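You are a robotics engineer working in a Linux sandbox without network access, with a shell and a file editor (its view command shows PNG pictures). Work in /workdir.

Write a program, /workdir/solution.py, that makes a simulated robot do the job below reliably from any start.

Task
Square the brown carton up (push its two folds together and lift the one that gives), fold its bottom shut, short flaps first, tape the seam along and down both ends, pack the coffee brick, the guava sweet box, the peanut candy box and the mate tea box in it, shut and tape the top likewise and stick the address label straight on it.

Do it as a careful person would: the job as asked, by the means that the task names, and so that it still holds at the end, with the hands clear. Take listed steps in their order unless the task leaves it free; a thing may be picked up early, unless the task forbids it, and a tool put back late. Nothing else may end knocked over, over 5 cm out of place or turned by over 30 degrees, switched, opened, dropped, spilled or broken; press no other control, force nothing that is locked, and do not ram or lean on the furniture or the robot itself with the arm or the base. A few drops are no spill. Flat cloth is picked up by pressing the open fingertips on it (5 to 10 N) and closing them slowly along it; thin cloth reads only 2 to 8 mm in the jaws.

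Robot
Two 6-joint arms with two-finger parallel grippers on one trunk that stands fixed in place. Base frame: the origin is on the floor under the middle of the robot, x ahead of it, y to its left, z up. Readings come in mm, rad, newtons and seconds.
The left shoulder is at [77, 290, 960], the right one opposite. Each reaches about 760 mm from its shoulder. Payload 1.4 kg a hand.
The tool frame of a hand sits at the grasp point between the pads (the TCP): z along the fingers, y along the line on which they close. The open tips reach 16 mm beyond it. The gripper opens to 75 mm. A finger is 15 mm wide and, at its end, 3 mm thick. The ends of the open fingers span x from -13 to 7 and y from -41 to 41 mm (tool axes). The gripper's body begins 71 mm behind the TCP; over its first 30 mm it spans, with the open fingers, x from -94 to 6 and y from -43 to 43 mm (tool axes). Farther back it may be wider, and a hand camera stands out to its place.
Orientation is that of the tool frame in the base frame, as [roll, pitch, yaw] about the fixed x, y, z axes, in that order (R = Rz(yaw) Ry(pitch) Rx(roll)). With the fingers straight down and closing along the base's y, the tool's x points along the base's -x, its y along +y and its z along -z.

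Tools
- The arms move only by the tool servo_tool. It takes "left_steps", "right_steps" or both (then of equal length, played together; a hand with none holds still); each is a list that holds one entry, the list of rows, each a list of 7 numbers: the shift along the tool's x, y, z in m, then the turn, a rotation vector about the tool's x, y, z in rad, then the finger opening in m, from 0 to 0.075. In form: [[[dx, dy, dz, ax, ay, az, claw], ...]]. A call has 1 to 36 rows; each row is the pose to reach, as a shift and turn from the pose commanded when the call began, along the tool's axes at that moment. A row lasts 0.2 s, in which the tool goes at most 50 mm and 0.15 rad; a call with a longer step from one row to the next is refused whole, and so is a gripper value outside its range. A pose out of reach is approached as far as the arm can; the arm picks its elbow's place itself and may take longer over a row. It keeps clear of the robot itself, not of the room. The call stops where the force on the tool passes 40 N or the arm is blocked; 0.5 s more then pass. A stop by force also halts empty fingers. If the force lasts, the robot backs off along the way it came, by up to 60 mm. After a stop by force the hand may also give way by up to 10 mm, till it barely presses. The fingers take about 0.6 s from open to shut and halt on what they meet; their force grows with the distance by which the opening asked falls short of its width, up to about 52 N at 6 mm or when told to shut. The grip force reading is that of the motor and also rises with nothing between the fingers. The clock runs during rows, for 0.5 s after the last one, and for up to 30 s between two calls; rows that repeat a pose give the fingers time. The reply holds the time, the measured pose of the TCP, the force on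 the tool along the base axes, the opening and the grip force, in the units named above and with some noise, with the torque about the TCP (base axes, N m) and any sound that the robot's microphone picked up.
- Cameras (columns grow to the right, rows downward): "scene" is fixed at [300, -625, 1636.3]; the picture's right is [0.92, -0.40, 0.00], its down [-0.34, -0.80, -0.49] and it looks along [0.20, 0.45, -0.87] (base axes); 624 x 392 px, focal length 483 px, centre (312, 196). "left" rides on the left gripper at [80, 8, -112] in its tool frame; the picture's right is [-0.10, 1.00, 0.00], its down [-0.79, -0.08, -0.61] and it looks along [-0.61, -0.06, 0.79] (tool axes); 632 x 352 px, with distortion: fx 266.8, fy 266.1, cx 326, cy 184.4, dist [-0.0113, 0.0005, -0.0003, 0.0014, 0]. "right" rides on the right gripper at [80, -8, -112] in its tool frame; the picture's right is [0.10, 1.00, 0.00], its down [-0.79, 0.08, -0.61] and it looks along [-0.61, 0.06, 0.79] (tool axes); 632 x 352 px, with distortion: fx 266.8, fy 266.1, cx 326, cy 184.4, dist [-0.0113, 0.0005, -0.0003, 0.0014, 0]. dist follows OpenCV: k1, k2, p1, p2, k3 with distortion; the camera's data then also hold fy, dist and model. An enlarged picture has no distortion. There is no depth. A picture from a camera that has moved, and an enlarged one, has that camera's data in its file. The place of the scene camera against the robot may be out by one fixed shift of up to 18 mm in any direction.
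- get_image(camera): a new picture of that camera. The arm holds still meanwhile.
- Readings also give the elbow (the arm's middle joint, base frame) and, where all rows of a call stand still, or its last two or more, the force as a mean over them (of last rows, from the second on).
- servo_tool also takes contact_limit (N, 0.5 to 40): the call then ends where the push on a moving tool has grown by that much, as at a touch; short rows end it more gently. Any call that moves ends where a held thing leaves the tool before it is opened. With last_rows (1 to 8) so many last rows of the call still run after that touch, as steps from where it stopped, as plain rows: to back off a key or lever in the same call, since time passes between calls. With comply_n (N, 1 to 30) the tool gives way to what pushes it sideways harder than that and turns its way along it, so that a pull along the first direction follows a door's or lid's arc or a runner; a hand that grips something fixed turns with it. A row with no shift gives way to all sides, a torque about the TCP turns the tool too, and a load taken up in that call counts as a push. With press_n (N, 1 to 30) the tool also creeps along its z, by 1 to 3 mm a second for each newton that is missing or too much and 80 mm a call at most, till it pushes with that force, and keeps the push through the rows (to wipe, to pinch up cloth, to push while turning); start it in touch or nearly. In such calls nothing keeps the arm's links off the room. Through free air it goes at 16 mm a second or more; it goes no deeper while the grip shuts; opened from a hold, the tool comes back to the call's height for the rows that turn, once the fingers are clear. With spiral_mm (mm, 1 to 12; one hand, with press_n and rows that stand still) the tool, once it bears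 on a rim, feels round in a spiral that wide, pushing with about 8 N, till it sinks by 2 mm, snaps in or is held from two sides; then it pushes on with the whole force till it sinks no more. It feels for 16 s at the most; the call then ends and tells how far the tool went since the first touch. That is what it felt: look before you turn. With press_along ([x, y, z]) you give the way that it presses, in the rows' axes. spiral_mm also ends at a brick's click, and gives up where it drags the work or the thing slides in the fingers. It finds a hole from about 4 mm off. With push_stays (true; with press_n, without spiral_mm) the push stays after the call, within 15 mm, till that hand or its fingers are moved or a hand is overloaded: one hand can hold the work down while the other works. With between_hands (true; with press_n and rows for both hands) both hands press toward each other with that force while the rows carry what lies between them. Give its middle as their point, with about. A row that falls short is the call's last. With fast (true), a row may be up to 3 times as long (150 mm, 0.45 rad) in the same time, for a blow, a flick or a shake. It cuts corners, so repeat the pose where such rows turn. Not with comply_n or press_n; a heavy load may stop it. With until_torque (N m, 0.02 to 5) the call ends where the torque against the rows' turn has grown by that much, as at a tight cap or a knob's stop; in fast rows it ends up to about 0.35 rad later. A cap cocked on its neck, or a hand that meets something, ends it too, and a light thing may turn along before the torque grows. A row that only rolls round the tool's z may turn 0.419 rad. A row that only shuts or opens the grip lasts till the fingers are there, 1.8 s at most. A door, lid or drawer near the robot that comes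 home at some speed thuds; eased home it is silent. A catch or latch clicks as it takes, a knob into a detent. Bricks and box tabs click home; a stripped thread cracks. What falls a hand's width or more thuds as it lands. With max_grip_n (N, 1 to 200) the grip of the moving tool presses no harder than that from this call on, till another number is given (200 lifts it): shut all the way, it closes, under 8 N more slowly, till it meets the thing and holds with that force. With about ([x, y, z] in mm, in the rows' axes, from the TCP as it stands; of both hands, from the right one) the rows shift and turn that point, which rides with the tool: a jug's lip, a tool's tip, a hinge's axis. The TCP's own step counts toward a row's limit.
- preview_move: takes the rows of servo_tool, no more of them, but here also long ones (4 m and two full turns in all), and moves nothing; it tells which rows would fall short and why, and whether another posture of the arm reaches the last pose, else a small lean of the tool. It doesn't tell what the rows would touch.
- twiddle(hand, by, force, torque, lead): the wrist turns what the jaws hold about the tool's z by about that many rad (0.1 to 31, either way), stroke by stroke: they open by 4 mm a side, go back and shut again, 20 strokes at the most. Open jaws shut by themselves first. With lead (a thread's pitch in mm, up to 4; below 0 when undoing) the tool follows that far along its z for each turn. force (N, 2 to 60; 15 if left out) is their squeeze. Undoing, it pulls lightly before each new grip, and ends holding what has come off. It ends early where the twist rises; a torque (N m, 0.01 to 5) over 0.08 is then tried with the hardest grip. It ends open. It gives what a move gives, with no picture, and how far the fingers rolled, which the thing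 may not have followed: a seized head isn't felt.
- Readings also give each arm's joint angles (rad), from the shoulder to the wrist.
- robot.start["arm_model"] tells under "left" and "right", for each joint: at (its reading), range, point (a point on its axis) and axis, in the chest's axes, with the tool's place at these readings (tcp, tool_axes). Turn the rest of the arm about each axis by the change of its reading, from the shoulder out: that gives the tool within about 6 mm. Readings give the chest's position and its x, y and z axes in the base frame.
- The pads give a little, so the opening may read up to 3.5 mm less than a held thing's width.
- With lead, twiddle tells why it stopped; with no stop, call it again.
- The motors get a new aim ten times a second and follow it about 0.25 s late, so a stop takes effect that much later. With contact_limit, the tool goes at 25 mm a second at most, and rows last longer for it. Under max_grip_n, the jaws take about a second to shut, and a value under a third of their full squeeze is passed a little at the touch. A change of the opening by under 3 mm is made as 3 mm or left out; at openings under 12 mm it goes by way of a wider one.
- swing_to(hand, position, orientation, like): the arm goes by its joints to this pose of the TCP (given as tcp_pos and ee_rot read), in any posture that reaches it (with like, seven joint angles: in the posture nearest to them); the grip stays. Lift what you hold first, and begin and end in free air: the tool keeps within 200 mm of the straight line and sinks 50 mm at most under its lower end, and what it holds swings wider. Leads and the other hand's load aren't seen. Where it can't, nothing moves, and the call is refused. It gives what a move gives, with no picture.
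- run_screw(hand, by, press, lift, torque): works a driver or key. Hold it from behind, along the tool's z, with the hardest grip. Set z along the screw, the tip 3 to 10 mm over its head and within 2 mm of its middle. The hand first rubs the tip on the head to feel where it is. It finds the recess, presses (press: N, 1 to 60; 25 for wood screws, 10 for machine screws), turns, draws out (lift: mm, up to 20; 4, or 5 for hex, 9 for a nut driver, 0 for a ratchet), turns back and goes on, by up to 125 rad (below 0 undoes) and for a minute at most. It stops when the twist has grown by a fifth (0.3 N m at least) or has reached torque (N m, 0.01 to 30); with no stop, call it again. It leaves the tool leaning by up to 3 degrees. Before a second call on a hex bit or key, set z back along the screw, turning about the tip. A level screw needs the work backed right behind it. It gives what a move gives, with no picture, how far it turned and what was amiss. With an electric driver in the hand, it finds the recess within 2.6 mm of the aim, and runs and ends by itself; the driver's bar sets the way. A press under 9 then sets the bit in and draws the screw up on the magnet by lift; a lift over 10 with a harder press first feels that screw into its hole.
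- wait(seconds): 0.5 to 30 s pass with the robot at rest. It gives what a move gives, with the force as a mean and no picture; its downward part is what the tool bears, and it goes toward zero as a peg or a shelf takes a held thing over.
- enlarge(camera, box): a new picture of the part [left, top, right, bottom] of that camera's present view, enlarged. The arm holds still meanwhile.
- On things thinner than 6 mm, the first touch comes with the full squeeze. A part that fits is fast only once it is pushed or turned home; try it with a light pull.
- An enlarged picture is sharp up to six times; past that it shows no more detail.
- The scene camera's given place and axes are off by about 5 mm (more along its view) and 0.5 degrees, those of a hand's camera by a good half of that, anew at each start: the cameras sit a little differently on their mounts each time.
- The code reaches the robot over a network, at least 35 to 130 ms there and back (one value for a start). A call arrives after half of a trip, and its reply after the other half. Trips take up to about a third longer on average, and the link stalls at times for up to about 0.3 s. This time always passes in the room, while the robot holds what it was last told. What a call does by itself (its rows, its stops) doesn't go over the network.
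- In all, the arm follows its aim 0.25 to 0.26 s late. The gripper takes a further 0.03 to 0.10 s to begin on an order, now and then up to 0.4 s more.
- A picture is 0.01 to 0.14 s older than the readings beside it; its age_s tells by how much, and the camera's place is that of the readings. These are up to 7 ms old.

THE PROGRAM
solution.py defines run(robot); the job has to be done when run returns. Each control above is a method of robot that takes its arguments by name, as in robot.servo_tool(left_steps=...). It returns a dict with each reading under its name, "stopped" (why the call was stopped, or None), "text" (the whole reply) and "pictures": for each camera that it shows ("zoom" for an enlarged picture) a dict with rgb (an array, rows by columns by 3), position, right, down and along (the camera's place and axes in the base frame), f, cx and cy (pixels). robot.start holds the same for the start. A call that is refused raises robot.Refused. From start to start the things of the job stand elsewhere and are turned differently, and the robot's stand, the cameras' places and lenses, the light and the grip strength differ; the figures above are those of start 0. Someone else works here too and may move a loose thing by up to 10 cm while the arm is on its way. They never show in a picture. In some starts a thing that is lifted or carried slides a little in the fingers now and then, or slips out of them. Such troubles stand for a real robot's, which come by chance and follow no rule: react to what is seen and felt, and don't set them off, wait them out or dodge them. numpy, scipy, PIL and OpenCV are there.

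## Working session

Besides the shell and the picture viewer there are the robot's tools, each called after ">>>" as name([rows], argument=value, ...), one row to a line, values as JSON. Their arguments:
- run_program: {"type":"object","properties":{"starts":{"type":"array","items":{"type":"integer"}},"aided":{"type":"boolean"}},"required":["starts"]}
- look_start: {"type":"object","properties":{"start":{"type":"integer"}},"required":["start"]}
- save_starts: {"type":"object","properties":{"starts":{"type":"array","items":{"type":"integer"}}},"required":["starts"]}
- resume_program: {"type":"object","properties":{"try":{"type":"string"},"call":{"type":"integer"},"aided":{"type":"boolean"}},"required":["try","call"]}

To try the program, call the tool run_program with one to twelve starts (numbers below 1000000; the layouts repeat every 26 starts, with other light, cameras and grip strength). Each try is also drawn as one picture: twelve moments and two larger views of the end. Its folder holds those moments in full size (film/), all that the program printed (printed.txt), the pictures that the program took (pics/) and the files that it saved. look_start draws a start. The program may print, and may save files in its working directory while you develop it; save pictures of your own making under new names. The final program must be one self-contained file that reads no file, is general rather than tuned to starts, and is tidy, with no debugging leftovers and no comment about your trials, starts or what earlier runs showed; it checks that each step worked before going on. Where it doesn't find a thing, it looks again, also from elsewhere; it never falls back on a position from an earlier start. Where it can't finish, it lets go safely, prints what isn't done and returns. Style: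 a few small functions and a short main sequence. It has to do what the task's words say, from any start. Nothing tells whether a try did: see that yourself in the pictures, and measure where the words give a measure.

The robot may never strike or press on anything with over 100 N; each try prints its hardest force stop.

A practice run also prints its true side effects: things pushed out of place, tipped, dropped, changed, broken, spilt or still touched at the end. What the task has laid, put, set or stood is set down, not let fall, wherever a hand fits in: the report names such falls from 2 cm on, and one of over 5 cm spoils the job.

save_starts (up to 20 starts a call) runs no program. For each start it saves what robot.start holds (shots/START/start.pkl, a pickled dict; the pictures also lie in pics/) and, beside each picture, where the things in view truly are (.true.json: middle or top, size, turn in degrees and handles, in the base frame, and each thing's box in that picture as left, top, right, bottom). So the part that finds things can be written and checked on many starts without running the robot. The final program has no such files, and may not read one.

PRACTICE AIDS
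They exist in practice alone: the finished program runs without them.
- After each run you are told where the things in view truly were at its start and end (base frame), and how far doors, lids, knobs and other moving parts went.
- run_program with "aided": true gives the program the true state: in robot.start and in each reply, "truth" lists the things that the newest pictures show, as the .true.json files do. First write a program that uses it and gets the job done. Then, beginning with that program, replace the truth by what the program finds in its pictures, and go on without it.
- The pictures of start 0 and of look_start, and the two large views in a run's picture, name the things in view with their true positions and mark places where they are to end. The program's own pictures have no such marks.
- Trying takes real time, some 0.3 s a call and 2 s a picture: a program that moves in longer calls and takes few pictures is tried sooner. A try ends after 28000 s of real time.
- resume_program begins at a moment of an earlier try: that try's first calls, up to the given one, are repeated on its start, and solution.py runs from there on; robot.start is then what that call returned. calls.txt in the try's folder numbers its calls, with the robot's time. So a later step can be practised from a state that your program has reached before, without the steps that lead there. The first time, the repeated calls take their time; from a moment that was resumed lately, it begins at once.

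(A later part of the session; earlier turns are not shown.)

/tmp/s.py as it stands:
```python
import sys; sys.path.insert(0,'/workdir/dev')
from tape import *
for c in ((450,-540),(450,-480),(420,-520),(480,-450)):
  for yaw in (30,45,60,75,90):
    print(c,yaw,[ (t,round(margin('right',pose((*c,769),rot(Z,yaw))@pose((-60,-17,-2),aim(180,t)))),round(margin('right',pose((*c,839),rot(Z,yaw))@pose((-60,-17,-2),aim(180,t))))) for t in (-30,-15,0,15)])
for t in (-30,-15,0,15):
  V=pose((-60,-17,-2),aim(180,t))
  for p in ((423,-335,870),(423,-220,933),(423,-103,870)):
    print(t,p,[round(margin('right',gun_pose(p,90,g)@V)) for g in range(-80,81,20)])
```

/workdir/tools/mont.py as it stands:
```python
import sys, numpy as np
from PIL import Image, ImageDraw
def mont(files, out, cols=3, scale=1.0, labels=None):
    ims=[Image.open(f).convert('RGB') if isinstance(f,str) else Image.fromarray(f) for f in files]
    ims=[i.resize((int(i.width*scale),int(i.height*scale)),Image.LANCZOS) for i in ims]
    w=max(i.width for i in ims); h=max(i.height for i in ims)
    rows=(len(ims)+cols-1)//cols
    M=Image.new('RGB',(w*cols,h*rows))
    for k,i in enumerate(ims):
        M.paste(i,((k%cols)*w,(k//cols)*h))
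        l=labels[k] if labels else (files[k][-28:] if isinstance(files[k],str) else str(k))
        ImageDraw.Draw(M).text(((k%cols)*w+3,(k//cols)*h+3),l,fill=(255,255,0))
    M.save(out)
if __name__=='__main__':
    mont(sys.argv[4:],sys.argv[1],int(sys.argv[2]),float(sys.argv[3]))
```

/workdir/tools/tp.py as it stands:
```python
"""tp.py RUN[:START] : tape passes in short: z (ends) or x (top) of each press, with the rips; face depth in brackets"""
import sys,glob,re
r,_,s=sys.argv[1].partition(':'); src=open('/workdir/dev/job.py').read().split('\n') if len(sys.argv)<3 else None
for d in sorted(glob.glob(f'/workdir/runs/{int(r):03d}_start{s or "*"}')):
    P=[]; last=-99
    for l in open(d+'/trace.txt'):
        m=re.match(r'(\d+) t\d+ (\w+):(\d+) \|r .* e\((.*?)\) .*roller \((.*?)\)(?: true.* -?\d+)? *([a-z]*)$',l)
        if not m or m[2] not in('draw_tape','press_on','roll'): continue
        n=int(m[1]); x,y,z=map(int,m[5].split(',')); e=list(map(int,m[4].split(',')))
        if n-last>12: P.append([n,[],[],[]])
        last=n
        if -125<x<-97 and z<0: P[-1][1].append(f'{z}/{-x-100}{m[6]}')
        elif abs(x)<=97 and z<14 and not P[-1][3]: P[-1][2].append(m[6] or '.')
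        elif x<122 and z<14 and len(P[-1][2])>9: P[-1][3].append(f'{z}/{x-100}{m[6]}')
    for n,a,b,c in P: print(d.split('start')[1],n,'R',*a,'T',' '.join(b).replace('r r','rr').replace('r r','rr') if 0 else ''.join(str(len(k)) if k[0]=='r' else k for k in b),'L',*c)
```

>>> run_program(starts=[26,33,35,36,37,38,39,41], aided=true)

```text
start 26: the program ran to its end; ended at 1152 s after 537 calls; force stops 2, the hardest at 50 N; side effects: wj goods was pushed out of place; picture: runs/090_start26/film.png
truly, at the start (base frame, mm): brown carton middle [520.0, -203.0, 742.0], turned -100.0 degrees; coffee brick middle [478.0, 60.0, 764.0], turned 93.0 degrees; brown carton inside top [476.0, -195.0, 818.0], turned -100.0 degrees; guava sweet box middle [476.0, 160.0, 761.0], turned 88.0 degrees; peanut candy box middle [392.0, 59.0, 763.0], turned 90.0 degrees; mate tea box middle [390.0, 159.0, 764.0], turned 94.0 degrees; address label middle [611.0, 29.0, 815.0], turned -99.0 degrees; brown carton left bottom flap middle [441.0, -163.0, 748.0], turned to 0.0 degrees (shut 90.0, open 0.0); brown carton front bottom flap middle [433.0, -187.0, 742.0], turned to 0.0 degrees (shut 90.0, open 0.0); brown carton back bottom flap middle [407.0, -335.0, 751.0], turned to 0.0 degrees (shut 90.0, open 0.0); brown carton left wall middle [525.0, -178.0, 748.0], turned to 2.0 degrees (shut 90.0, open 0.0); brown carton right bottom flap middle [407.0, -360.0, 744.0], turned to -0.0 degrees (shut 90.0, open 0.0); brown carton back wall middle [495.0, -350.0, 751.0], turned to 178.0 degrees (shut 90.0, open 0.0); brown carton right wall middle [490.0, -375.0, 744.0], turned to 2.0 degrees (shut 90.0, open 0.0); brown carton left top flap middle [608.0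, -193.0, 748.0], turned to 0.0 degrees (shut 90.0, open 0.0); brown carton front top flap middle [608.0, -218.0, 742.0], turned to 0.0 degrees (shut 90.0, open 0.0)
truly, at the end (base frame, mm): brown carton middle [518.0, 2.0, 792.0], turned -102.0 degrees; coffee brick middle [478.0, -6.0, 766.0], turned -103.0 degrees; guava sweet box middle [504.0, 67.0, 764.0], turned 78.0 degrees; peanut candy box middle [406.0, -39.0, 766.0], turned 78.0 degrees; mate tea box middle [471.0, -33.0, 808.0], turned -102.0 degrees; address label middle [611.0, 29.0, 815.0], turned -99.0 degrees; brown carton back top flap middle [367.0, 33.0, 881.0], turned to -1.2 degrees (shut 90.0, open 0.0); brown carton left top flap middle [457.0, 84.0, 857.0], turned to 61.8 degrees (shut 90.0, open 0.0); brown carton right top flap middle [422.0, -82.0, 877.0], turned to 1.4 degrees (shut 90.0, open 0.0); brown carton front top flap middle [519.0, 1.0, 881.0], turned to -1.4 degrees (shut 90.0, open 0.0); brown carton left wall middle [464.0, 117.0, 792.0], turned to 89.8 degrees (shut 90.0, open 0.0); brown carton back wall middle [368.0, 33.0, 792.0], turned to 90.2 degrees (shut 90.0, open 0.0); brown carton right wall middle [422.0, -82.0, 792.0], turned to 89.8 degrees (shut 90.0, open 0.0); brown carton left bottom flap middle [456.0, 80.0, 745.0], turned to 89.7 degrees (shut 90.0, open 0.0); brown carton back bottom flap middle [405.0, 25.0, 742.0], turned to 90.1 degrees (shut 90.0, open 0.0); pantry tray middle [474.0, 219.0, 746.0], turned 78.0 degrees
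truly, parts that move: brown carton left bottom flap turns from 90 (shut) to 0 (open) degrees: 0 at the start, 0 to 124.9 on the way, 89.7 at the end; brown carton front bottom flap turns from 90 (shut) to 0 (open) degrees: 0 at the start, -2.1 to 90.3 on the way, 90.1 at the end; brown carton back bottom flap turns from 90 (shut) to 0 (open) degrees: 0 at the start, -7.1 to 90.3 on the way, 90.1 at the end; brown carton left wall turns from 90 (shut) to 0 (open) degrees: 2 at the start, 2 to 135 on the way, 89.8 at the end; brown carton right bottom flap turns from 90 (shut) to 0 (open) degrees: -0 at the start, -0 to 130.9 on the way, 89.7 at the end; brown carton back wall turns from 90 (shut) to 0 (open) degrees: 178 at the start, 45 to 178 on the way, 90.2 at the end; brown carton right wall turns from 90 (shut) to 0 (open) degrees: 2 at the start, 2 to 135 on the way, 89.8 at the end; brown carton left top flap turns from 90 (shut) to 0 (open) degrees: 0 at the start, -3.3 to 116.4 on the way, 61.8 at the end
Once more, as the fingers didn't get hold of the guava sweet box.

start 33: the program ran to its end; ended at 1284 s after 581 calls; force stops 0; side effects: none; picture: runs/090_start33/film.png
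truly, at the start (base frame, mm): brown carton middle [378.0, -209.0, 742.0], turned -103.0 degrees; coffee brick middle [417.0, 106.0, 764.0], turned -175.0 degrees; brown carton inside top [335.0, -199.0, 818.0], turned -103.0 degrees; guava sweet box middle [317.0, 100.0, 761.0], turned 180.0 degrees; peanut candy box middle [422.0, 20.0, 763.0], turned -178.0 degrees; mate tea box middle [322.0, 14.0, 764.0], turned -174.0 degrees; address label middle [527.0, 51.0, 815.0], turned -86.0 degrees; brown carton left wall middle [384.0, -185.0, 748.0], turned to 2.0 degrees (shut 90.0, open 0.0); brown carton left bottom flap middle [301.0, -166.0, 748.0], turned to 0.0 degrees (shut 90.0, open 0.0); brown carton front bottom flap middle [292.0, -189.0, 742.0], turned to 0.0 degrees (shut 90.0, open 0.0); brown carton left top flap middle [467.0, -204.0, 748.0], turned to 0.0 degrees (shut 90.0, open 0.0); brown carton front top flap middle [465.0, -229.0, 742.0], turned to 0.0 degrees (shut 90.0, open 0.0); brown carton back wall middle [344.0, -355.0, 751.0], turned to 178.0 degrees (shut 90.0, open 0.0); brown carton back bottom flap middle [258.0, -335.0, 751.0], turned to 0.0 degrees (shut 90.0, open 0.0); brown carton back top flap middle [431.0, -375.0, 751.0], turned to 0.0 degrees (shut 90.0, open 0.0); pantry tray middle [369.0, 60.0, 746.0], turned -177.0 degrees
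truly, at the end (base frame, mm): brown carton middle [484.0, -165.0, 792.0], turned -48.0 degrees; address label middle [398.0, -243.0, 845.0], turned -140.0 degrees; red tape gun middle [434.0, -534.0, 769.0], turned -9.0 degrees; brown carton back wall middle [369.0, -268.0, 792.0], turned to 90.4 degrees (shut 90.0, open 0.0); brown carton back top flap middle [398.0, -243.0, 843.0], turned to 90.3 degrees (shut 90.0, open 0.0); brown carton right top flap middle [469.0, -264.0, 839.0], turned to 89.9 degrees (shut 90.0, open 0.0); brown carton right wall middle [494.0, -293.0, 792.0], turned to 89.6 degrees (shut 90.0, open 0.0); brown carton front top flap middle [455.0, -190.0, 843.0], turned to 90.2 degrees (shut 90.0, open 0.0); brown carton left top flap middle [384.0, -169.0, 839.0], turned to 89.9 degrees (shut 90.0, open 0.0)
truly, parts that move: brown carton left wall turns from 90 (shut) to 0 (open) degrees: 2 at the start, 2 to 135 on the way, 89.6 at the end; brown carton left bottom flap turns from 90 (shut) to 0 (open) degrees: 0 at the start, -0.1 to 126.7 on the way, 89.7 at the end; brown carton front bottom flap turns from 90 (shut) to 0 (open) degrees: 0 at the start, -1.5 to 90.3 on the way, 90 at the end; brown carton left top flap turns from 90 (shut) to 0 (open) degrees: 0 at the start, -1.8 to 111.1 on the way, 89.9 at the end; brown carton front top flap turns from 90 (shut) to 0 (open) degrees: 0 at the start, -11.9 to 90.3 on the way, 90.2 at the end; brown carton back wall turns from 90 (shut) to 0 (open) degrees: 178 at the start, 45 to 178 on the way, 90.4 at the end; brown carton back bottom flap turns from 90 (shut) to 0 (open) degrees: 0 at the start, -11.8 to 90.3 on the way, 90 at the end; brown carton back top flap turns from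 90 (shut) to 0 (open) degrees: 0 at the start, -2 to 90.3 on the way, 90.3 at the end

start 35: the program ran to its end; ended at 1310 s after 592 calls; force stops 0; side effects: none; picture: runs/090_start35/film.png
truly, at the start (base frame, mm): brown carton middle [460.0, -200.0, 742.0], turned -90.0 degrees; coffee brick middle [460.0, -15.0, 764.0], turned 89.0 degrees; brown carton inside top [415.0, -200.0, 818.0], turned -90.0 degrees; guava sweet box middle [466.0, 85.0, 761.0], turned 84.0 degrees; peanut candy box middle [375.0, -11.0, 763.0], turned 86.0 degrees; mate tea box middle [380.0, 89.0, 764.0], turned 90.0 degrees; address label middle [572.0, 50.0, 815.0], turned -90.0 degrees; brown carton left bottom flap middle [375.0, -175.0, 748.0], turned to 0.0 degrees (shut 90.0, open 0.0); brown carton front bottom flap middle [371.0, -200.0, 742.0], turned to 0.0 degrees (shut 90.0, open 0.0); brown carton back bottom flap middle [371.0, -350.0, 751.0], turned to 0.0 degrees (shut 90.0, open 0.0); brown carton left wall middle [460.0, -175.0, 748.0], turned to 2.0 degrees (shut 90.0, open 0.0); brown carton back wall middle [460.0, -350.0, 751.0], turned to 178.0 degrees (shut 90.0, open 0.0); brown carton left top flap middle [545.0, -175.0, 748.0], turned to 0.0 degrees (shut 90.0, open 0.0); brown carton front top flap middle [549.0, -200.0, 742.0], turned to 0.0 degrees (shut 90.0, open 0.0); brown carton back top flap middle [549.0, -350.0, 751.0], turned to 0.0 degrees (shut 90.0, open 0.0); pantry tray middle [420.0, 37.0, 746.0], turned 87.0 degrees
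truly, at the end (base frame, mm): brown carton middle [486.0, -162.0, 792.0], turned -47.0 degrees; address label middle [402.0, -243.0, 845.0], turned -138.0 degrees; red tape gun middle [484.0, -549.0, 769.0], turned 0.0 degrees; brown carton right top flap middle [473.0, -261.0, 839.0], turned to 89.9 degrees (shut 90.0, open 0.0); brown carton right wall middle [499.0, -289.0, 792.0], turned to 89.5 degrees (shut 90.0, open 0.0); brown carton back wall middle [373.0, -267.0, 792.0], turned to 90.5 degrees (shut 90.0, open 0.0); brown carton back top flap middle [402.0, -241.0, 843.0], turned to 90.2 degrees (shut 90.0, open 0.0)
truly, parts that move: brown carton left bottom flap turns from 90 (shut) to 0 (open) degrees: 0 at the start, 0 to 127.2 on the way, 89.7 at the end; brown carton front bottom flap turns from 90 (shut) to 0 (open) degrees: 0 at the start, -1.5 to 90.3 on the way, 90 at the end; brown carton back bottom flap turns from 90 (shut) to 0 (open) degrees: 0 at the start, -11.8 to 90.3 on the way, 90 at the end; brown carton left wall turns from 90 (shut) to 0 (open) degrees: 2 at the start, 2 to 135 on the way, 89.5 at the end; brown carton back wall turns from 90 (shut) to 0 (open) degrees: 178 at the start, 45 to 178 on the way, 90.5 at the end; brown carton left top flap turns from 90 (shut) to 0 (open) degrees: 0 at the start, -1.5 to 111.9 on the way, 89.9 at the end; brown carton front top flap turns from 90 (shut) to 0 (open) degrees: 0 at the start, -11.9 to 90.3 on the way, 90.2 at the end; brown carton back top flap turns from 90 (shut) to 0 (open) degrees: 0 at the start, -1.9 to 90.3 on the way, 90.2 at the end
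Once more, as the mate tea box is no longer where it was.

start 36: the program ran to its end; ended at 699 s after 308 calls; force stops 0; side effects: none; picture: runs/090_start36/film.png
truly, at the start (base frame, mm): brown carton middle [394.0, -170.0, 742.0], turned -98.0 degrees; coffee brick middle [339.0, 158.0, 764.0], turned -101.0 degrees; brown carton inside top [350.0, -164.0, 818.0], turned -98.0 degrees; guava sweet box middle [316.0, 60.0, 761.0], turned -106.0 degrees; peanut candy box middle [422.0, 139.0, 763.0], turned -104.0 degrees; mate tea box middle [400.0, 41.0, 764.0], turned -100.0 degrees; address label middle [526.0, 20.0, 815.0], turned -90.0 degrees; pantry tray middle [369.0, 99.0, 746.0], turned -103.0 degrees; brown carton left bottom flap middle [314.0, -134.0, 748.0], turned to 0.0 degrees (shut 90.0, open 0.0); brown carton front bottom flap middle [306.0, -158.0, 742.0], turned to 0.0 degrees (shut 90.0, open 0.0); brown carton left wall middle [398.0, -146.0, 748.0], turned to 2.0 degrees (shut 90.0, open 0.0); brown carton back bottom flap middle [285.0, -306.0, 751.0], turned to 0.0 degrees (shut 90.0, open 0.0); brown carton back wall middle [373.0, -319.0, 751.0], turned to 178.0 degrees (shut 90.0, open 0.0); brown carton right bottom flap middle [286.0, -332.0, 744.0], turned to -0.0 degrees (shut 90.0, open 0.0); brown carton left top flap middle [482.0, -158.0, 748.0], turned to 0.0 degrees (shut 90.0, open 0.0); brown carton front top flap middle [482.0, -183.0, 742.0], turned to 0.0 degrees (shut 90.0, open 0.0)
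truly, at the end (base frame, mm): brown carton middle [374.0, -252.0, 866.0], turned -46.0 degrees; coffee brick middle [339.0, 158.0, 764.0], turned -101.0 degrees; brown carton inside top [429.0, -199.0, 911.0], turned -46.0 degrees; guava sweet box middle [316.0, 60.0, 761.0], turned -106.0 degrees; peanut candy box middle [422.0, 139.0, 763.0], turned -104.0 degrees; mate tea box middle [400.0, 41.0, 764.0], turned -100.0 degrees; address label middle [526.0, 20.0, 815.0], turned -90.0 degrees; red tape gun middle [428.0, -691.0, 786.0], turned 38.0 degrees
truly, parts that move: brown carton left bottom flap turns from 90 (shut) to 0 (open) degrees: 0 at the start, -0.2 to 126.3 on the way, 90 at the end; brown carton front bottom flap turns from 90 (shut) to 0 (open) degrees: 0 at the start, -1.5 to 90.3 on the way, 90.3 at the end; brown carton left wall turns from 90 (shut) to 0 (open) degrees: 2 at the start, 2 to 135 on the way, 89.8 at the end; brown carton back bottom flap turns from 90 (shut) to 0 (open) degrees: 0 at the start, -12 to 90.3 on the way, 90.3 at the end; brown carton back wall turns from 90 (shut) to 0 (open) degrees: 178 at the start, 45 to 178 on the way, 90.2 at the end; brown carton right bottom flap turns from 90 (shut) to 0 (open) degrees: -0 at the start, -0.3 to 129.1 on the way, 90 at the end; brown carton left top flap turns from 90 (shut) to 0 (open) degrees: 0 at the start, 0 to 0.2 on the way, 0.2 at the end; brown carton front top flap turns from 90 (shut) to 0 (open) degrees: 0 at the start, -2.4 to 1.4 on the way, -2.1 at the end
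Once more, as the tape gun slipped out of the fingers.
Once more, as the tape gun slipped out of the fingers.

start 37: the program ran to its end; ended at 1253 s after 577 calls; force stops 0; side effects: none; picture: runs/090_start37/film.png
truly, at the start (base frame, mm): brown carton middle [398.0, -199.0, 742.0], turned -88.0 degrees; coffee brick middle [399.0, -22.0, 764.0], turned 83.0 degrees; brown carton inside top [353.0, -201.0, 818.0], turned -88.0 degrees; guava sweet box middle [416.0, 77.0, 761.0], turned 78.0 degrees; peanut candy box middle [314.0, -8.0, 763.0], turned 80.0 degrees; mate tea box middle [331.0, 91.0, 764.0], turned 84.0 degrees; address label middle [522.0, 50.0, 815.0], turned -90.0 degrees; brown carton left bottom flap middle [312.0, -177.0, 748.0], turned to 0.0 degrees (shut 90.0, open 0.0); brown carton front bottom flap middle [309.0, -202.0, 742.0], turned to 0.0 degrees (shut 90.0, open 0.0); brown carton left wall middle [397.0, -174.0, 748.0], turned to 2.0 degrees (shut 90.0, open 0.0); brown carton back bottom flap middle [313.0, -352.0, 751.0], turned to 0.0 degrees (shut 90.0, open 0.0); brown carton left top flap middle [482.0, -172.0, 748.0], turned to 0.0 degrees (shut 90.0, open 0.0); brown carton front top flap middle [486.0, -197.0, 742.0], turned to 0.0 degrees (shut 90.0, open 0.0); brown carton back wall middle [402.0, -349.0, 751.0], turned to 178.0 degrees (shut 90.0, open 0.0); pantry tray middle [365.0, 34.0, 746.0], turned 81.0 degrees; brown carton right bottom flap middle [317.0, -377.0, 744.0], turned to -0.0 degrees (shut 90.0, open 0.0)
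truly, at the end (base frame, mm): brown carton middle [479.0, -181.0, 792.0], turned -49.0 degrees; address label middle [392.0, -258.0, 845.0], turned -141.0 degrees; red tape gun middle [405.0, -517.0, 769.0], turned 4.0 degrees; brown carton back wall middle [362.0, -281.0, 792.0], turned to 90.2 degrees (shut 90.0, open 0.0); brown carton back top flap middle [391.0, -256.0, 843.0], turned to 90.2 degrees (shut 90.0, open 0.0); brown carton right top flap middle [462.0, -279.0, 839.0], turned to 89.9 degrees (shut 90.0, open 0.0); brown carton right wall middle [487.0, -308.0, 792.0], turned to 89.8 degrees (shut 90.0, open 0.0); brown carton back bottom flap middle [391.0, -256.0, 742.0], turned to 90.0 degrees (shut 90.0, open 0.0); brown carton left top flap middle [379.0, -182.0, 839.0], turned to 89.9 degrees (shut 90.0, open 0.0); brown carton front top flap middle [450.0, -205.0, 843.0], turned to 90.2 degrees (shut 90.0, open 0.0)
truly, parts that move: brown carton left bottom flap turns from 90 (shut) to 0 (open) degrees: 0 at the start, 0 to 127 on the way, 89.8 at the end; brown carton front bottom flap turns from 90 (shut) to 0 (open) degrees: 0 at the start, -1.8 to 90.3 on the way, 90.2 at the end; brown carton left wall turns from 90 (shut) to 0 (open) degrees: 2 at the start, 2 to 135 on the way, 89.8 at the end; brown carton back bottom flap turns from 90 (shut) to 0 (open) degrees: 0 at the start, -13.1 to 90.3 on the way, 90 at the end; brown carton left top flap turns from 90 (shut) to 0 (open) degrees: 0 at the start, -1.2 to 110.6 on the way, 89.9 at the end; brown carton front top flap turns from 90 (shut) to 0 (open) degrees: 0 at the start, -12.9 to 90.3 on the way, 90.2 at the end; brown carton back wall turns from 90 (shut) to 0 (open)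 degrees: 178 at the start, 45 to 178 on the way, 90.2 at the end; brown carton right bottom flap turns from 90 (shut) to 0 (open) degrees: -0 at the start, -0.2 to 130.6 on the way, 89.7 at the end

start 38: the program ran to its end; ended at 920 s after 411 calls; force stops 0; side effects: none; picture: runs/090_start38/film.png
truly, at the start (base frame, mm): brown carton middle [474.0, -240.0, 742.0], turned -76.0 degrees; coffee brick middle [414.0, 108.0, 764.0], turned -88.0 degrees; brown carton inside top [430.0, -251.0, 818.0], turned -76.0 degrees; guava sweet box middle [414.0, 8.0, 761.0], turned -93.0 degrees; peanut candy box middle [500.0, 108.0, 763.0], turned -91.0 degrees; mate tea box middle [500.0, 8.0, 764.0], turned -87.0 degrees; address label middle [608.0, 33.0, 815.0], turned -85.0 degrees; brown carton left bottom flap middle [385.0, -237.0, 748.0], turned to 0.0 degrees (shut 90.0, open 0.0); brown carton front bottom flap middle [387.0, -262.0, 742.0], turned to 0.0 degrees (shut 90.0, open 0.0); brown carton left wall middle [467.0, -216.0, 748.0], turned to 2.0 degrees (shut 90.0, open 0.0); brown carton back bottom flap middle [424.0, -407.0, 751.0], turned to 0.0 degrees (shut 90.0, open 0.0); brown carton back wall middle [510.0, -386.0, 751.0], turned to 178.0 degrees (shut 90.0, open 0.0); brown carton left top flap middle [550.0, -195.0, 748.0], turned to 0.0 degrees (shut 90.0, open 0.0); brown carton front top flap middle [560.0, -218.0, 742.0], turned to 0.0 degrees (shut 90.0, open 0.0); brown carton back top flap middle [597.0, -364.0, 751.0], turned to 0.0 degrees (shut 90.0, open 0.0); pantry tray middle [457.0, 58.0, 746.0], turned -90.0 degrees
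truly, at the end (base frame, mm): brown carton middle [516.0, -193.0, 792.0], turned -77.0 degrees; coffee brick middle [414.0, 108.0, 764.0], turned -88.0 degrees; brown carton inside top [441.0, -210.0, 748.0], turned -77.0 degrees; guava sweet box middle [488.0, -246.0, 764.0], turned -81.0 degrees; peanut candy box middle [500.0, 108.0, 763.0], turned -91.0 degrees; mate tea box middle [500.0, 8.0, 764.0], turned -87.0 degrees; address label middle [608.0, 33.0, 815.0], turned -85.0 degrees; brown carton left top flap middle [419.0, -113.0, 877.0], turned to -1.4 degrees (shut 90.0, open 0.0); brown carton back top flap middle [369.0, -233.0, 881.0], turned to 1.2 degrees (shut 90.0, open 0.0); brown carton right top flap middle [465.0, -312.0, 877.0], turned to 0.0 degrees (shut 90.0, open 0.0); brown carton front top flap middle [515.0, -193.0, 881.0], turned to 1.5 degrees (shut 90.0, open 0.0); brown carton left wall middle [419.0, -114.0, 792.0], turned to 87.4 degrees (shut 90.0, open 0.0); brown carton back wall middle [368.0, -233.0, 792.0], turned to 92.6 degrees (shut 90.0, open 0.0); brown carton right wall middle [464.0, -312.0, 792.0], turned to 87.4 degrees (shut 90.0, open 0.0); brown carton left bottom flap middle [429.0, -151.0, 746.0], turned to 89.9 degrees (shut 90.0, open 0.0); brown carton right bottom flap middle [455.0, -276.0, 746.0], turned to 89.9 degrees (shut 90.0, open 0.0)
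truly, parts that move: brown carton left bottom flap turns from 90 (shut) to 0 (open) degrees: 0 at the start, 0 to 140.8 on the way, 89.9 at the end; brown carton front bottom flap turns from 90 (shut) to 0 (open) degrees: 0 at the start, -2.4 to 90.3 on the way, 90.2 at the end; brown carton left wall turns from 90 (shut) to 0 (open) degrees: 2 at the start, 2 to 135 on the way, 87.4 at the end; brown carton back bottom flap turns from 90 (shut) to 0 (open) degrees: 0 at the start, -7.9 to 90.3 on the way, 90.2 at the end; brown carton back wall turns from 90 (shut) to 0 (open) degrees: 178 at the start, 45 to 178 on the way, 92.6 at the end; brown carton left top flap turns from 90 (shut) to 0 (open) degrees: 0 at the start, -3.6 to 0 on the way, -1.4 at the end; brown carton front top flap turns from 90 (shut) to 0 (open) degrees: 0 at the start, -12.6 to 4.1 on the way, 1.5 at the end; brown carton back top flap turns from 90 (shut) to 0 (open) degrees: 0 at the start, -2.5 to 1.5 on the way, 1.2 at the end
Once more, as the fingers didn't get hold of a flap.
Once more, as the fingers didn't get hold of a flap.
Once more, as the fingers didn't get hold of a flap.

start 39: the program ran to its end; ended at 1049 s after 475 calls; force stops 0; side effects: none; picture: runs/090_start39/film.png
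truly, at the start (base frame, mm): brown carton middle [453.0, -134.0, 742.0], turned -65.0 degrees; coffee brick middle [361.0, 164.0, 764.0], turned -95.0 degrees; brown carton inside top [412.0, -153.0, 818.0], turned -65.0 degrees; guava sweet box middle [349.0, 64.0, 761.0], turned -100.0 degrees; peanut candy box middle [446.0, 154.0, 763.0], turned -98.0 degrees; mate tea box middle [434.0, 54.0, 764.0], turned -94.0 degrees; address label middle [571.0, 94.0, 815.0], turned -80.0 degrees; brown carton left bottom flap middle [365.0, -148.0, 748.0], turned to 0.0 degrees (shut 90.0, open 0.0); brown carton front bottom flap middle [372.0, -172.0, 742.0], turned to 0.0 degrees (shut 90.0, open 0.0); brown carton left wall middle [442.0, -112.0, 748.0], turned to 2.0 degrees (shut 90.0, open 0.0); pantry tray middle [398.0, 109.0, 746.0], turned -97.0 degrees; brown carton left top flap middle [518.0, -75.0, 748.0], turned to 0.0 degrees (shut 90.0, open 0.0); brown carton back bottom flap middle [437.0, -308.0, 751.0], turned to 0.0 degrees (shut 90.0, open 0.0); brown carton front top flap middle [533.0, -96.0, 742.0], turned to 0.0 degrees (shut 90.0, open 0.0); brown carton back wall middle [517.0, -270.0, 751.0], turned to 178.0 degrees (shut 90.0, open 0.0); brown carton right bottom flap middle [451.0, -329.0, 744.0], turned to -0.0 degrees (shut 90.0, open 0.0)
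truly, at the end (base frame, mm): brown carton middle [384.0, -240.0, 866.0], turned -46.0 degrees; coffee brick middle [361.0, 164.0, 764.0], turned -95.0 degrees; brown carton inside top [438.0, -187.0, 911.0], turned -46.0 degrees; guava sweet box middle [349.0, 64.0, 761.0], turned -100.0 degrees; peanut candy box middle [446.0, 154.0, 763.0], turned -98.0 degrees; mate tea box middle [434.0, 54.0, 764.0], turned -94.0 degrees; address label middle [571.0, 94.0, 815.0], turned -80.0 degrees; brown carton front bottom flap middle [411.0, -214.0, 916.0], turned to 90.3 degrees (shut 90.0, open 0.0); brown carton right bottom flap middle [483.0, -232.0, 913.0], turned to 90.0 degrees (shut 90.0, open 0.0); brown carton right wall middle [510.0, -259.0, 866.0], turned to 89.7 degrees (shut 90.0, open 0.0); brown carton back bottom flap middle [466.0, -160.0, 917.0], turned to 90.3 degrees (shut 90.0, open 0.0); brown carton left bottom flap middle [394.0, -141.0, 913.0], turned to 90.0 degrees (shut 90.0, open 0.0); brown carton front top flap middle [379.0, -245.0, 777.0], turned to -10.2 degrees (shut 90.0, open 0.0); brown carton left wall middle [367.0, -114.0, 866.0], turned to 89.7 degrees (shut 90.0, open 0.0); brown carton back wall middle [494.0, -133.0, 866.0], turned to 90.3 degrees (shut 90.0, open 0.0); brown carton right top flap middle [510.0, -259.0, 781.0], turned to -0.0 degrees (shut 90.0, open 0.0)
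truly, parts that move: brown carton left bottom flap turns from 90 (shut) to 0 (open) degrees: 0 at the start, -1.9 to 125.3 on the way, 90 at the end; brown carton front bottom flap turns from 90 (shut) to 0 (open) degrees: 0 at the start, -2.1 to 90.3 on the way, 90.3 at the end; brown carton left wall turns from 90 (shut) to 0 (open) degrees: 2 at the start, 2 to 135 on the way, 89.7 at the end; brown carton left top flap turns from 90 (shut) to 0 (open) degrees: 0 at the start, 0 to 1.2 on the way, 1.1 at the end; brown carton back bottom flap turns from 90 (shut) to 0 (open) degrees: 0 at the start, -12.3 to 90.3 on the way, 90.3 at the end; brown carton front top flap turns from 90 (shut) to 0 (open) degrees: 0 at the start, -10.3 to 1.3 on the way, -10.2 at the end; brown carton back wall turns from 90 (shut) to 0 (open) degrees: 178 at the start, 45 to 178 on the way, 90.3 at the end; brown carton right bottom flap turns from 90 (shut) to 0 (open) degrees: -0 at the start, -0.3 to 132.7 on the way, 90 at the end
Once more, as the tape gun slipped out of the fingers.
Once more, as the tape gun slipped out of the fingers.

start 41: the program ran to its end; ended at 1383 s after 630 calls; force stops 0; side effects: none; picture: runs/090_start41/film.png
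truly, at the start (base frame, mm): brown carton middle [434.0, -167.0, 742.0], turned -65.0 degrees; coffee brick middle [369.0, 164.0, 764.0], turned -95.0 degrees; brown carton inside top [394.0, -186.0, 818.0], turned -65.0 degrees; guava sweet box middle [357.0, 65.0, 761.0], turned -100.0 degrees; peanut candy box middle [454.0, 153.0, 763.0], turned -98.0 degrees; mate tea box middle [442.0, 54.0, 764.0], turned -94.0 degrees; address label middle [560.0, 72.0, 815.0], turned -83.0 degrees; brown carton left bottom flap middle [347.0, -180.0, 748.0], turned to 0.0 degrees (shut 90.0, open 0.0); brown carton front bottom flap middle [354.0, -205.0, 742.0], turned to 0.0 degrees (shut 90.0, open 0.0); brown carton left wall middle [423.0, -144.0, 748.0], turned to 2.0 degrees (shut 90.0, open 0.0); brown carton back bottom flap middle [417.0, -340.0, 751.0], turned to 0.0 degrees (shut 90.0, open 0.0); brown carton back wall middle [498.0, -303.0, 751.0], turned to 178.0 degrees (shut 90.0, open 0.0); brown carton right bottom flap middle [431.0, -362.0, 744.0], turned to -0.0 degrees (shut 90.0, open 0.0); brown carton left top flap middle [500.0, -108.0, 748.0], turned to 0.0 degrees (shut 90.0, open 0.0); brown carton front top flap middle [515.0, -129.0, 742.0], turned to 0.0 degrees (shut 90.0, open 0.0); brown carton back top flap middle [578.0, -265.0, 751.0], turned to 0.0 degrees (shut 90.0, open 0.0)
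truly, at the end (base frame, mm): brown carton middle [480.0, -159.0, 792.0], turned -48.0 degrees; address label middle [397.0, -240.0, 845.0], turned -137.0 degrees; red tape gun middle [497.0, -526.0, 769.0], turned 3.0 degrees; brown carton back wall middle [367.0, -263.0, 792.0], turned to 90.5 degrees (shut 90.0, open 0.0); brown carton right top flap middle [466.0, -258.0, 839.0], turned to 89.9 degrees (shut 90.0, open 0.0); brown carton right wall middle [492.0, -286.0, 792.0], turned to 89.5 degrees (shut 90.0, open 0.0); brown carton back top flap middle [395.0, -237.0, 843.0], turned to 90.2 degrees (shut 90.0, open 0.0); brown carton back bottom flap middle [395.0, -237.0, 742.0], turned to 90.0 degrees (shut 90.0, open 0.0); brown carton front top flap middle [452.0, -185.0, 843.0], turned to 90.2 degrees (shut 90.0, open 0.0)
truly, parts that move: brown carton left bottom flap turns from 90 (shut) to 0 (open) degrees: 0 at the start, -0.1 to 132.1 on the way, 89.7 at the end; brown carton front bottom flap turns from 90 (shut) to 0 (open) degrees: 0 at the start, -1.5 to 90.3 on the way, 90.2 at the end; brown carton left wall turns from 90 (shut) to 0 (open) degrees: 2 at the start, 2 to 135 on the way, 89.5 at the end; brown carton back bottom flap turns from 90 (shut) to 0 (open) degrees: 0 at the start, -11.8 to 90.3 on the way, 90 at the end; brown carton back wall turns from 90 (shut) to 0 (open) degrees: 178 at the start, 45 to 178 on the way, 90.5 at the end; brown carton right bottom flap turns from 90 (shut) to 0 (open) degrees: -0 at the start, -0.3 to 131.2 on the way, 89.7 at the end; brown carton left top flap turns from 90 (shut) to 0 (open) degrees: 0 at the start, 0 to 111.8 on the way, 89.9 at the end; brown carton front top flap turns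 from 90 (shut) to 0 (open) degrees: 0 at the start, -12.8 to 90.3 on the way, 90.2 at the end
Once more, as the peanut candy box came down on something.
```

```bash
cd /workdir; for s in 26 36 38 39; do python3 tools/s.py 90:$s | cut -c1-330; done; python3 tools/tp.py 90
```

```text
== 090_start26 |0@67 t.tap mg drag sq drag sq sq |1@134 up ff ff ff ff ff |2@214 t.tap mg tape t.tap tape tape |3@294 to up |4@325 t.cof bn 
  L24@347 t.cof coffee (357,-40,744) y2 t0 e(-7,-4,4) q27  put_in p.car t.gua bn 
  L29@386 t.gua guava (352,-43,744) y1 t0 e(-11,-6,4) q28  
 # 387 take_box>take:1179 stopped in row 2 (right hand): the force on the tool passed its limit at 50 N (the readings are from after the stop); the com ; 
 # 389 take_box>take:1181 stopped in row 1 (right hand): the force on the tool changed by as much as was asked; the commanded pose now lies on the row' ; <fingers didn't get hold of the guava sweet box.> R.gua 
 # 400 take_box>take:1173 stopped in row 7 (right hand): the force on the tool passed its limit at 50 N (the readings are from after the stop); the com ; t.gua put_in p.car t.pea put_in p.car re t.mat bn 
  L40@479 t.mat mate (356,-41,744) y2 t0 e(-7,-3,4) q43  put_in p.car |5@496 ff ff ff ff 
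 (most recent call last): ; 
 job.Trouble: the carton didn't come right in 4 tries ; 
  ; 
 real 1499 s, sim 1152 s, 537 calls ;
== 090_start36 |0@67 t.tap mg drag sq sq |1@120 up ff ff ff ff ff |2@201 tape t.tap 
 # 218 draw_tape><genexpr>:1071 stopped in row 1 (right hand): the held thing left the tool; the commanded pose is now the measured one ; <tape gun slipped out of the fingers.> R.tap R.tap tape tape t.tap 
 # 285 tape>put_down:1191 heard: thud ; 
 # 285 tape>put_down:1191 stopped in row 6 (right hand): the held thing left the tool; the commanded pose is now the measured one ; <tape gun slipped out of the fingers.> 
  L19@295 R.tap tape (298,-802,740) y-145 t0 e(-130,-111,-17) y177 q31  
  L20@298 R.NOT NOT SEEN tape (428,-691,757) y38 t0 q-7  !recover:1157 r-2 j6 
  L21@301 R.NOT NOT SEEN tape (428,-691,757) y38 t0 q0  
  L22@305 R.NOT NOT SEEN tape (428,-691,757) y38 t0 q0  
  L23@308 R.NOT NOT SEEN tape (428,-691,757) y38 t0 q4  
 line 162, in runner ; 
 job.Trouble: the tape gun can't be found ; 
  ; 
 real 997 s, sim 699 s, 308 calls ;
== 090_start38 |0@67 t.tap mg drag sq sq |1@122 up ff ff re !fold_short_flaps:1479 l-6 j3 !fold_short_flaps:1480 l-6 j3 ff re ff ff |2@231 t.tap mg tape t.tap tape tape |3@308 to up |4@338 t.gua put_in p.car !pinch:1403 l-12 j3 !pinch:1404 l-12 j3 !pinch:1404 l-12 j3 !pinch:1405 l-10 j3 !pinch:1406 l-6 j3 <fingers didn't get hol
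 t call last): ; 
 job.Trouble: the carton didn't come right in 4 tries ; 
  ; 
 real 1233 s, sim 920 s, 411 calls ;
== 090_start39 |0@67 t.tap mg drag sq drag sq drag sq drag sq sq |1@155 up ff ff ff ff ff |2@237 t.tap mg tape t.tap tape tape tape t.tap tape tape tape t.tap 
 # 402 draw_tape><genexpr>:1071 stopped in row 7 (right hand): the held thing left the tool; the commanded pose is now the measured one ; <tape gun slipped out of the fingers.> R.tap R.tap tape t.tap mg tape t.tap 
 # 453 draw_tape><genexpr>:1071 heard: thud ; 
 # 453 draw_tape><genexpr>:1071 stopped in row 13 (right hand): the held thing left the tool; the commanded pose is now the measured one ; <tape gun slipped out of the fingers.> 
  L37@463 R.NOT NOT SEEN tape gun q0  
  L38@466 R.NOT NOT SEEN tape gun q0  
  L39@469 R.NOT NOT SEEN tape gun q1  
  L40@472 R.NOT NOT SEEN tape gun q8  
  L41@475 R.NOT NOT SEEN tape gun q0  
 line 162, in runner ; 
 job.Trouble: the tape gun can't be found ; 
  ; 
 real 1511 s, sim 1048 s, 475 calls ;
26 250 R -49/8r -34/8r -17/9r T 1111111211 L -11/6r -31/7r -47/7r
33 241 R -50/9r -34/9r -17/10r T 1111111211 L -15/7r -31/6r -47/7r
33 490 R -50/9r -35/10r -17/10r T 1111111211 L -17/8r -30/8r -48/8r
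35 255 R -52/10r -35/11r -19/11r T 1111111211 L -15/6r -31/6r -49/6r
35 498 R -50/9r -36/9r -18/10r T 1111111211 L -17/6r -31/6r -49/5r
36 254 R -50/10r -33/10r -17/11r T 1111111211 L -17/6r -31/6r -49/6r
37 252 R -50/9r -34/9r -19/9r T 1111111211 L -16/11r -31/11r -47/11r
37 484 R -49/7r -34/7r -17/8r T 1111111121 L -13/6r -32/8r -48/8r
38 263 R -51/9r -37/8r -17/8r T 1111111211 L -12/7r -30/7r -50/7r
39 267 R -49/8r -33/8r -18/9r T 1............sr12111 L -18/6r -27/6r -46/5r
39 338 R -50/8r -35/8r -17/8r T 111......112111 L -11/6r -30/7r -48/7r
41 255 R -49/8r -35/9r -19/9r T 1111111211 L -12/4r -30/5r -47/5r
41 535 R -52/10r -35/11r -16/12r T 1111111121 L -19/9r -31/9r -49/9r
```

```bash
cd /workdir && for d in 087_start48 087_start34 088_start48 089_start49 090_start36 090_start39; do for n in $(grep "left the tool" runs/$d/log.txt | awk '{print $2}'); do echo -n "$d: "; awk -v n=$n '$1>=n-1 && $1<=n {printf "%s %s %s %s -> ", $1,$2,$5,$8}' runs/$d/trace.txt; grep -A4 "# $n .*left the tool" runs/$d/log.txt | grep -o "tape (.*" | head -1 | cut -c1-34; done; done; python3 - <<'E'
import sys; sys.path.insert(0,'/workdir/tools')
from mont import mont
import glob
from PIL import Image
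import numpy as np
ims=[];lab=[]
for d in ('090_start36','090_start39'):
    f=sorted(glob.glob(f'/workdir/runs/{d}/film/*'))
    print([x.split('/')[-1] for x in f[-4:]])
    for x in f[-2:]: ims.append(np.array(Image.open(x).convert('RGB').resize((632,400)))); lab.append(d)
mont(ims,'/workdir/view/m.png',2,1.0,lab)
E
```

```text
087_start48: 714 t1541 (473,-636,813) w22 -> 715 t1544 (535,-581,890) w0 -> tape (573,-542,740) y98 t0 e(-5,6,
087_start48: 913 t1943 (492,-622,812) w22 -> 914 t1946 (545,-565,906) w0 -> tape (602,-541,740) y80 t0 e(-3,7,
087_start48: 1009 t2125 (494,-633,749) w22 -> 1010 t2127 (495,-620,821) w0 -> tape (502,-594,740) y47 t0 e(-1,5,
087_start48: 1045 t2201 (483,-634,812) w22 -> 1046 t2204 (533,-591,867) w0 -> tape (527,-590,740) y40 t0 e(-1,5,
087_start34: 602 t1334 (428,28,820) w45 -> 603 t1335 (426,30,822) w34 -> 087_start34: 1074 t2317 (421,-661,748) w22 -> 1075 t2320 (425,-652,816) w0 -> tape (446,-635,740) y45 t0 e(-4,0,
087_start34: 1187 t2560 (433,-642,749) w22 -> 1188 t2562 (438,-633,820) w0 -> tape (455,-611,740) y47 t0 e(-4,0,
088_start48: 235 t525 (486,-634,813) w22 -> 236 t529 (572,-556,971) w0 -> tape (627,-645,740) y91 t0 (no tru
089_start49: 267 t562 (492,-621,812) w22 -> 268 t565 (548,-582,895) w0 -> tape (614,-586,740) y53 t0 e(0,5,0
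089_start49: 345 t710 (495,-616,820) w20 -> 346 t711 (497,-614,825) w0 -> tape (515,-596,740) y31 t0 e(1,3,0
090_start36: 217 t480 (414,-687,817) w29 -> 218 t482 (418,-684,823) w0 -> tape (441,-675,740) y16 t0 e(2,0,0
090_start36: 284 t646 (391,-707,971) w22 -> 285 t648 (406,-707,789) w0 -> tape (298,-802,740) y-145 t0 e(-13
090_start39: 401 t892 (432,-620,813) w22 -> 402 t895 (516,-573,900) w0 -> tape (513,-576,740) y24 t0 e(0,-1,
090_start39: 452 t995 (470,-587,813) w22 -> 453 t999 (579,-492,978) w0 -> ['08_346s.png', '09_450s.png', '10_563s.png', '11_699s.png']
['08_642s.png', '09_836s.png', '10_935s.png', '11_1049s.png']
```

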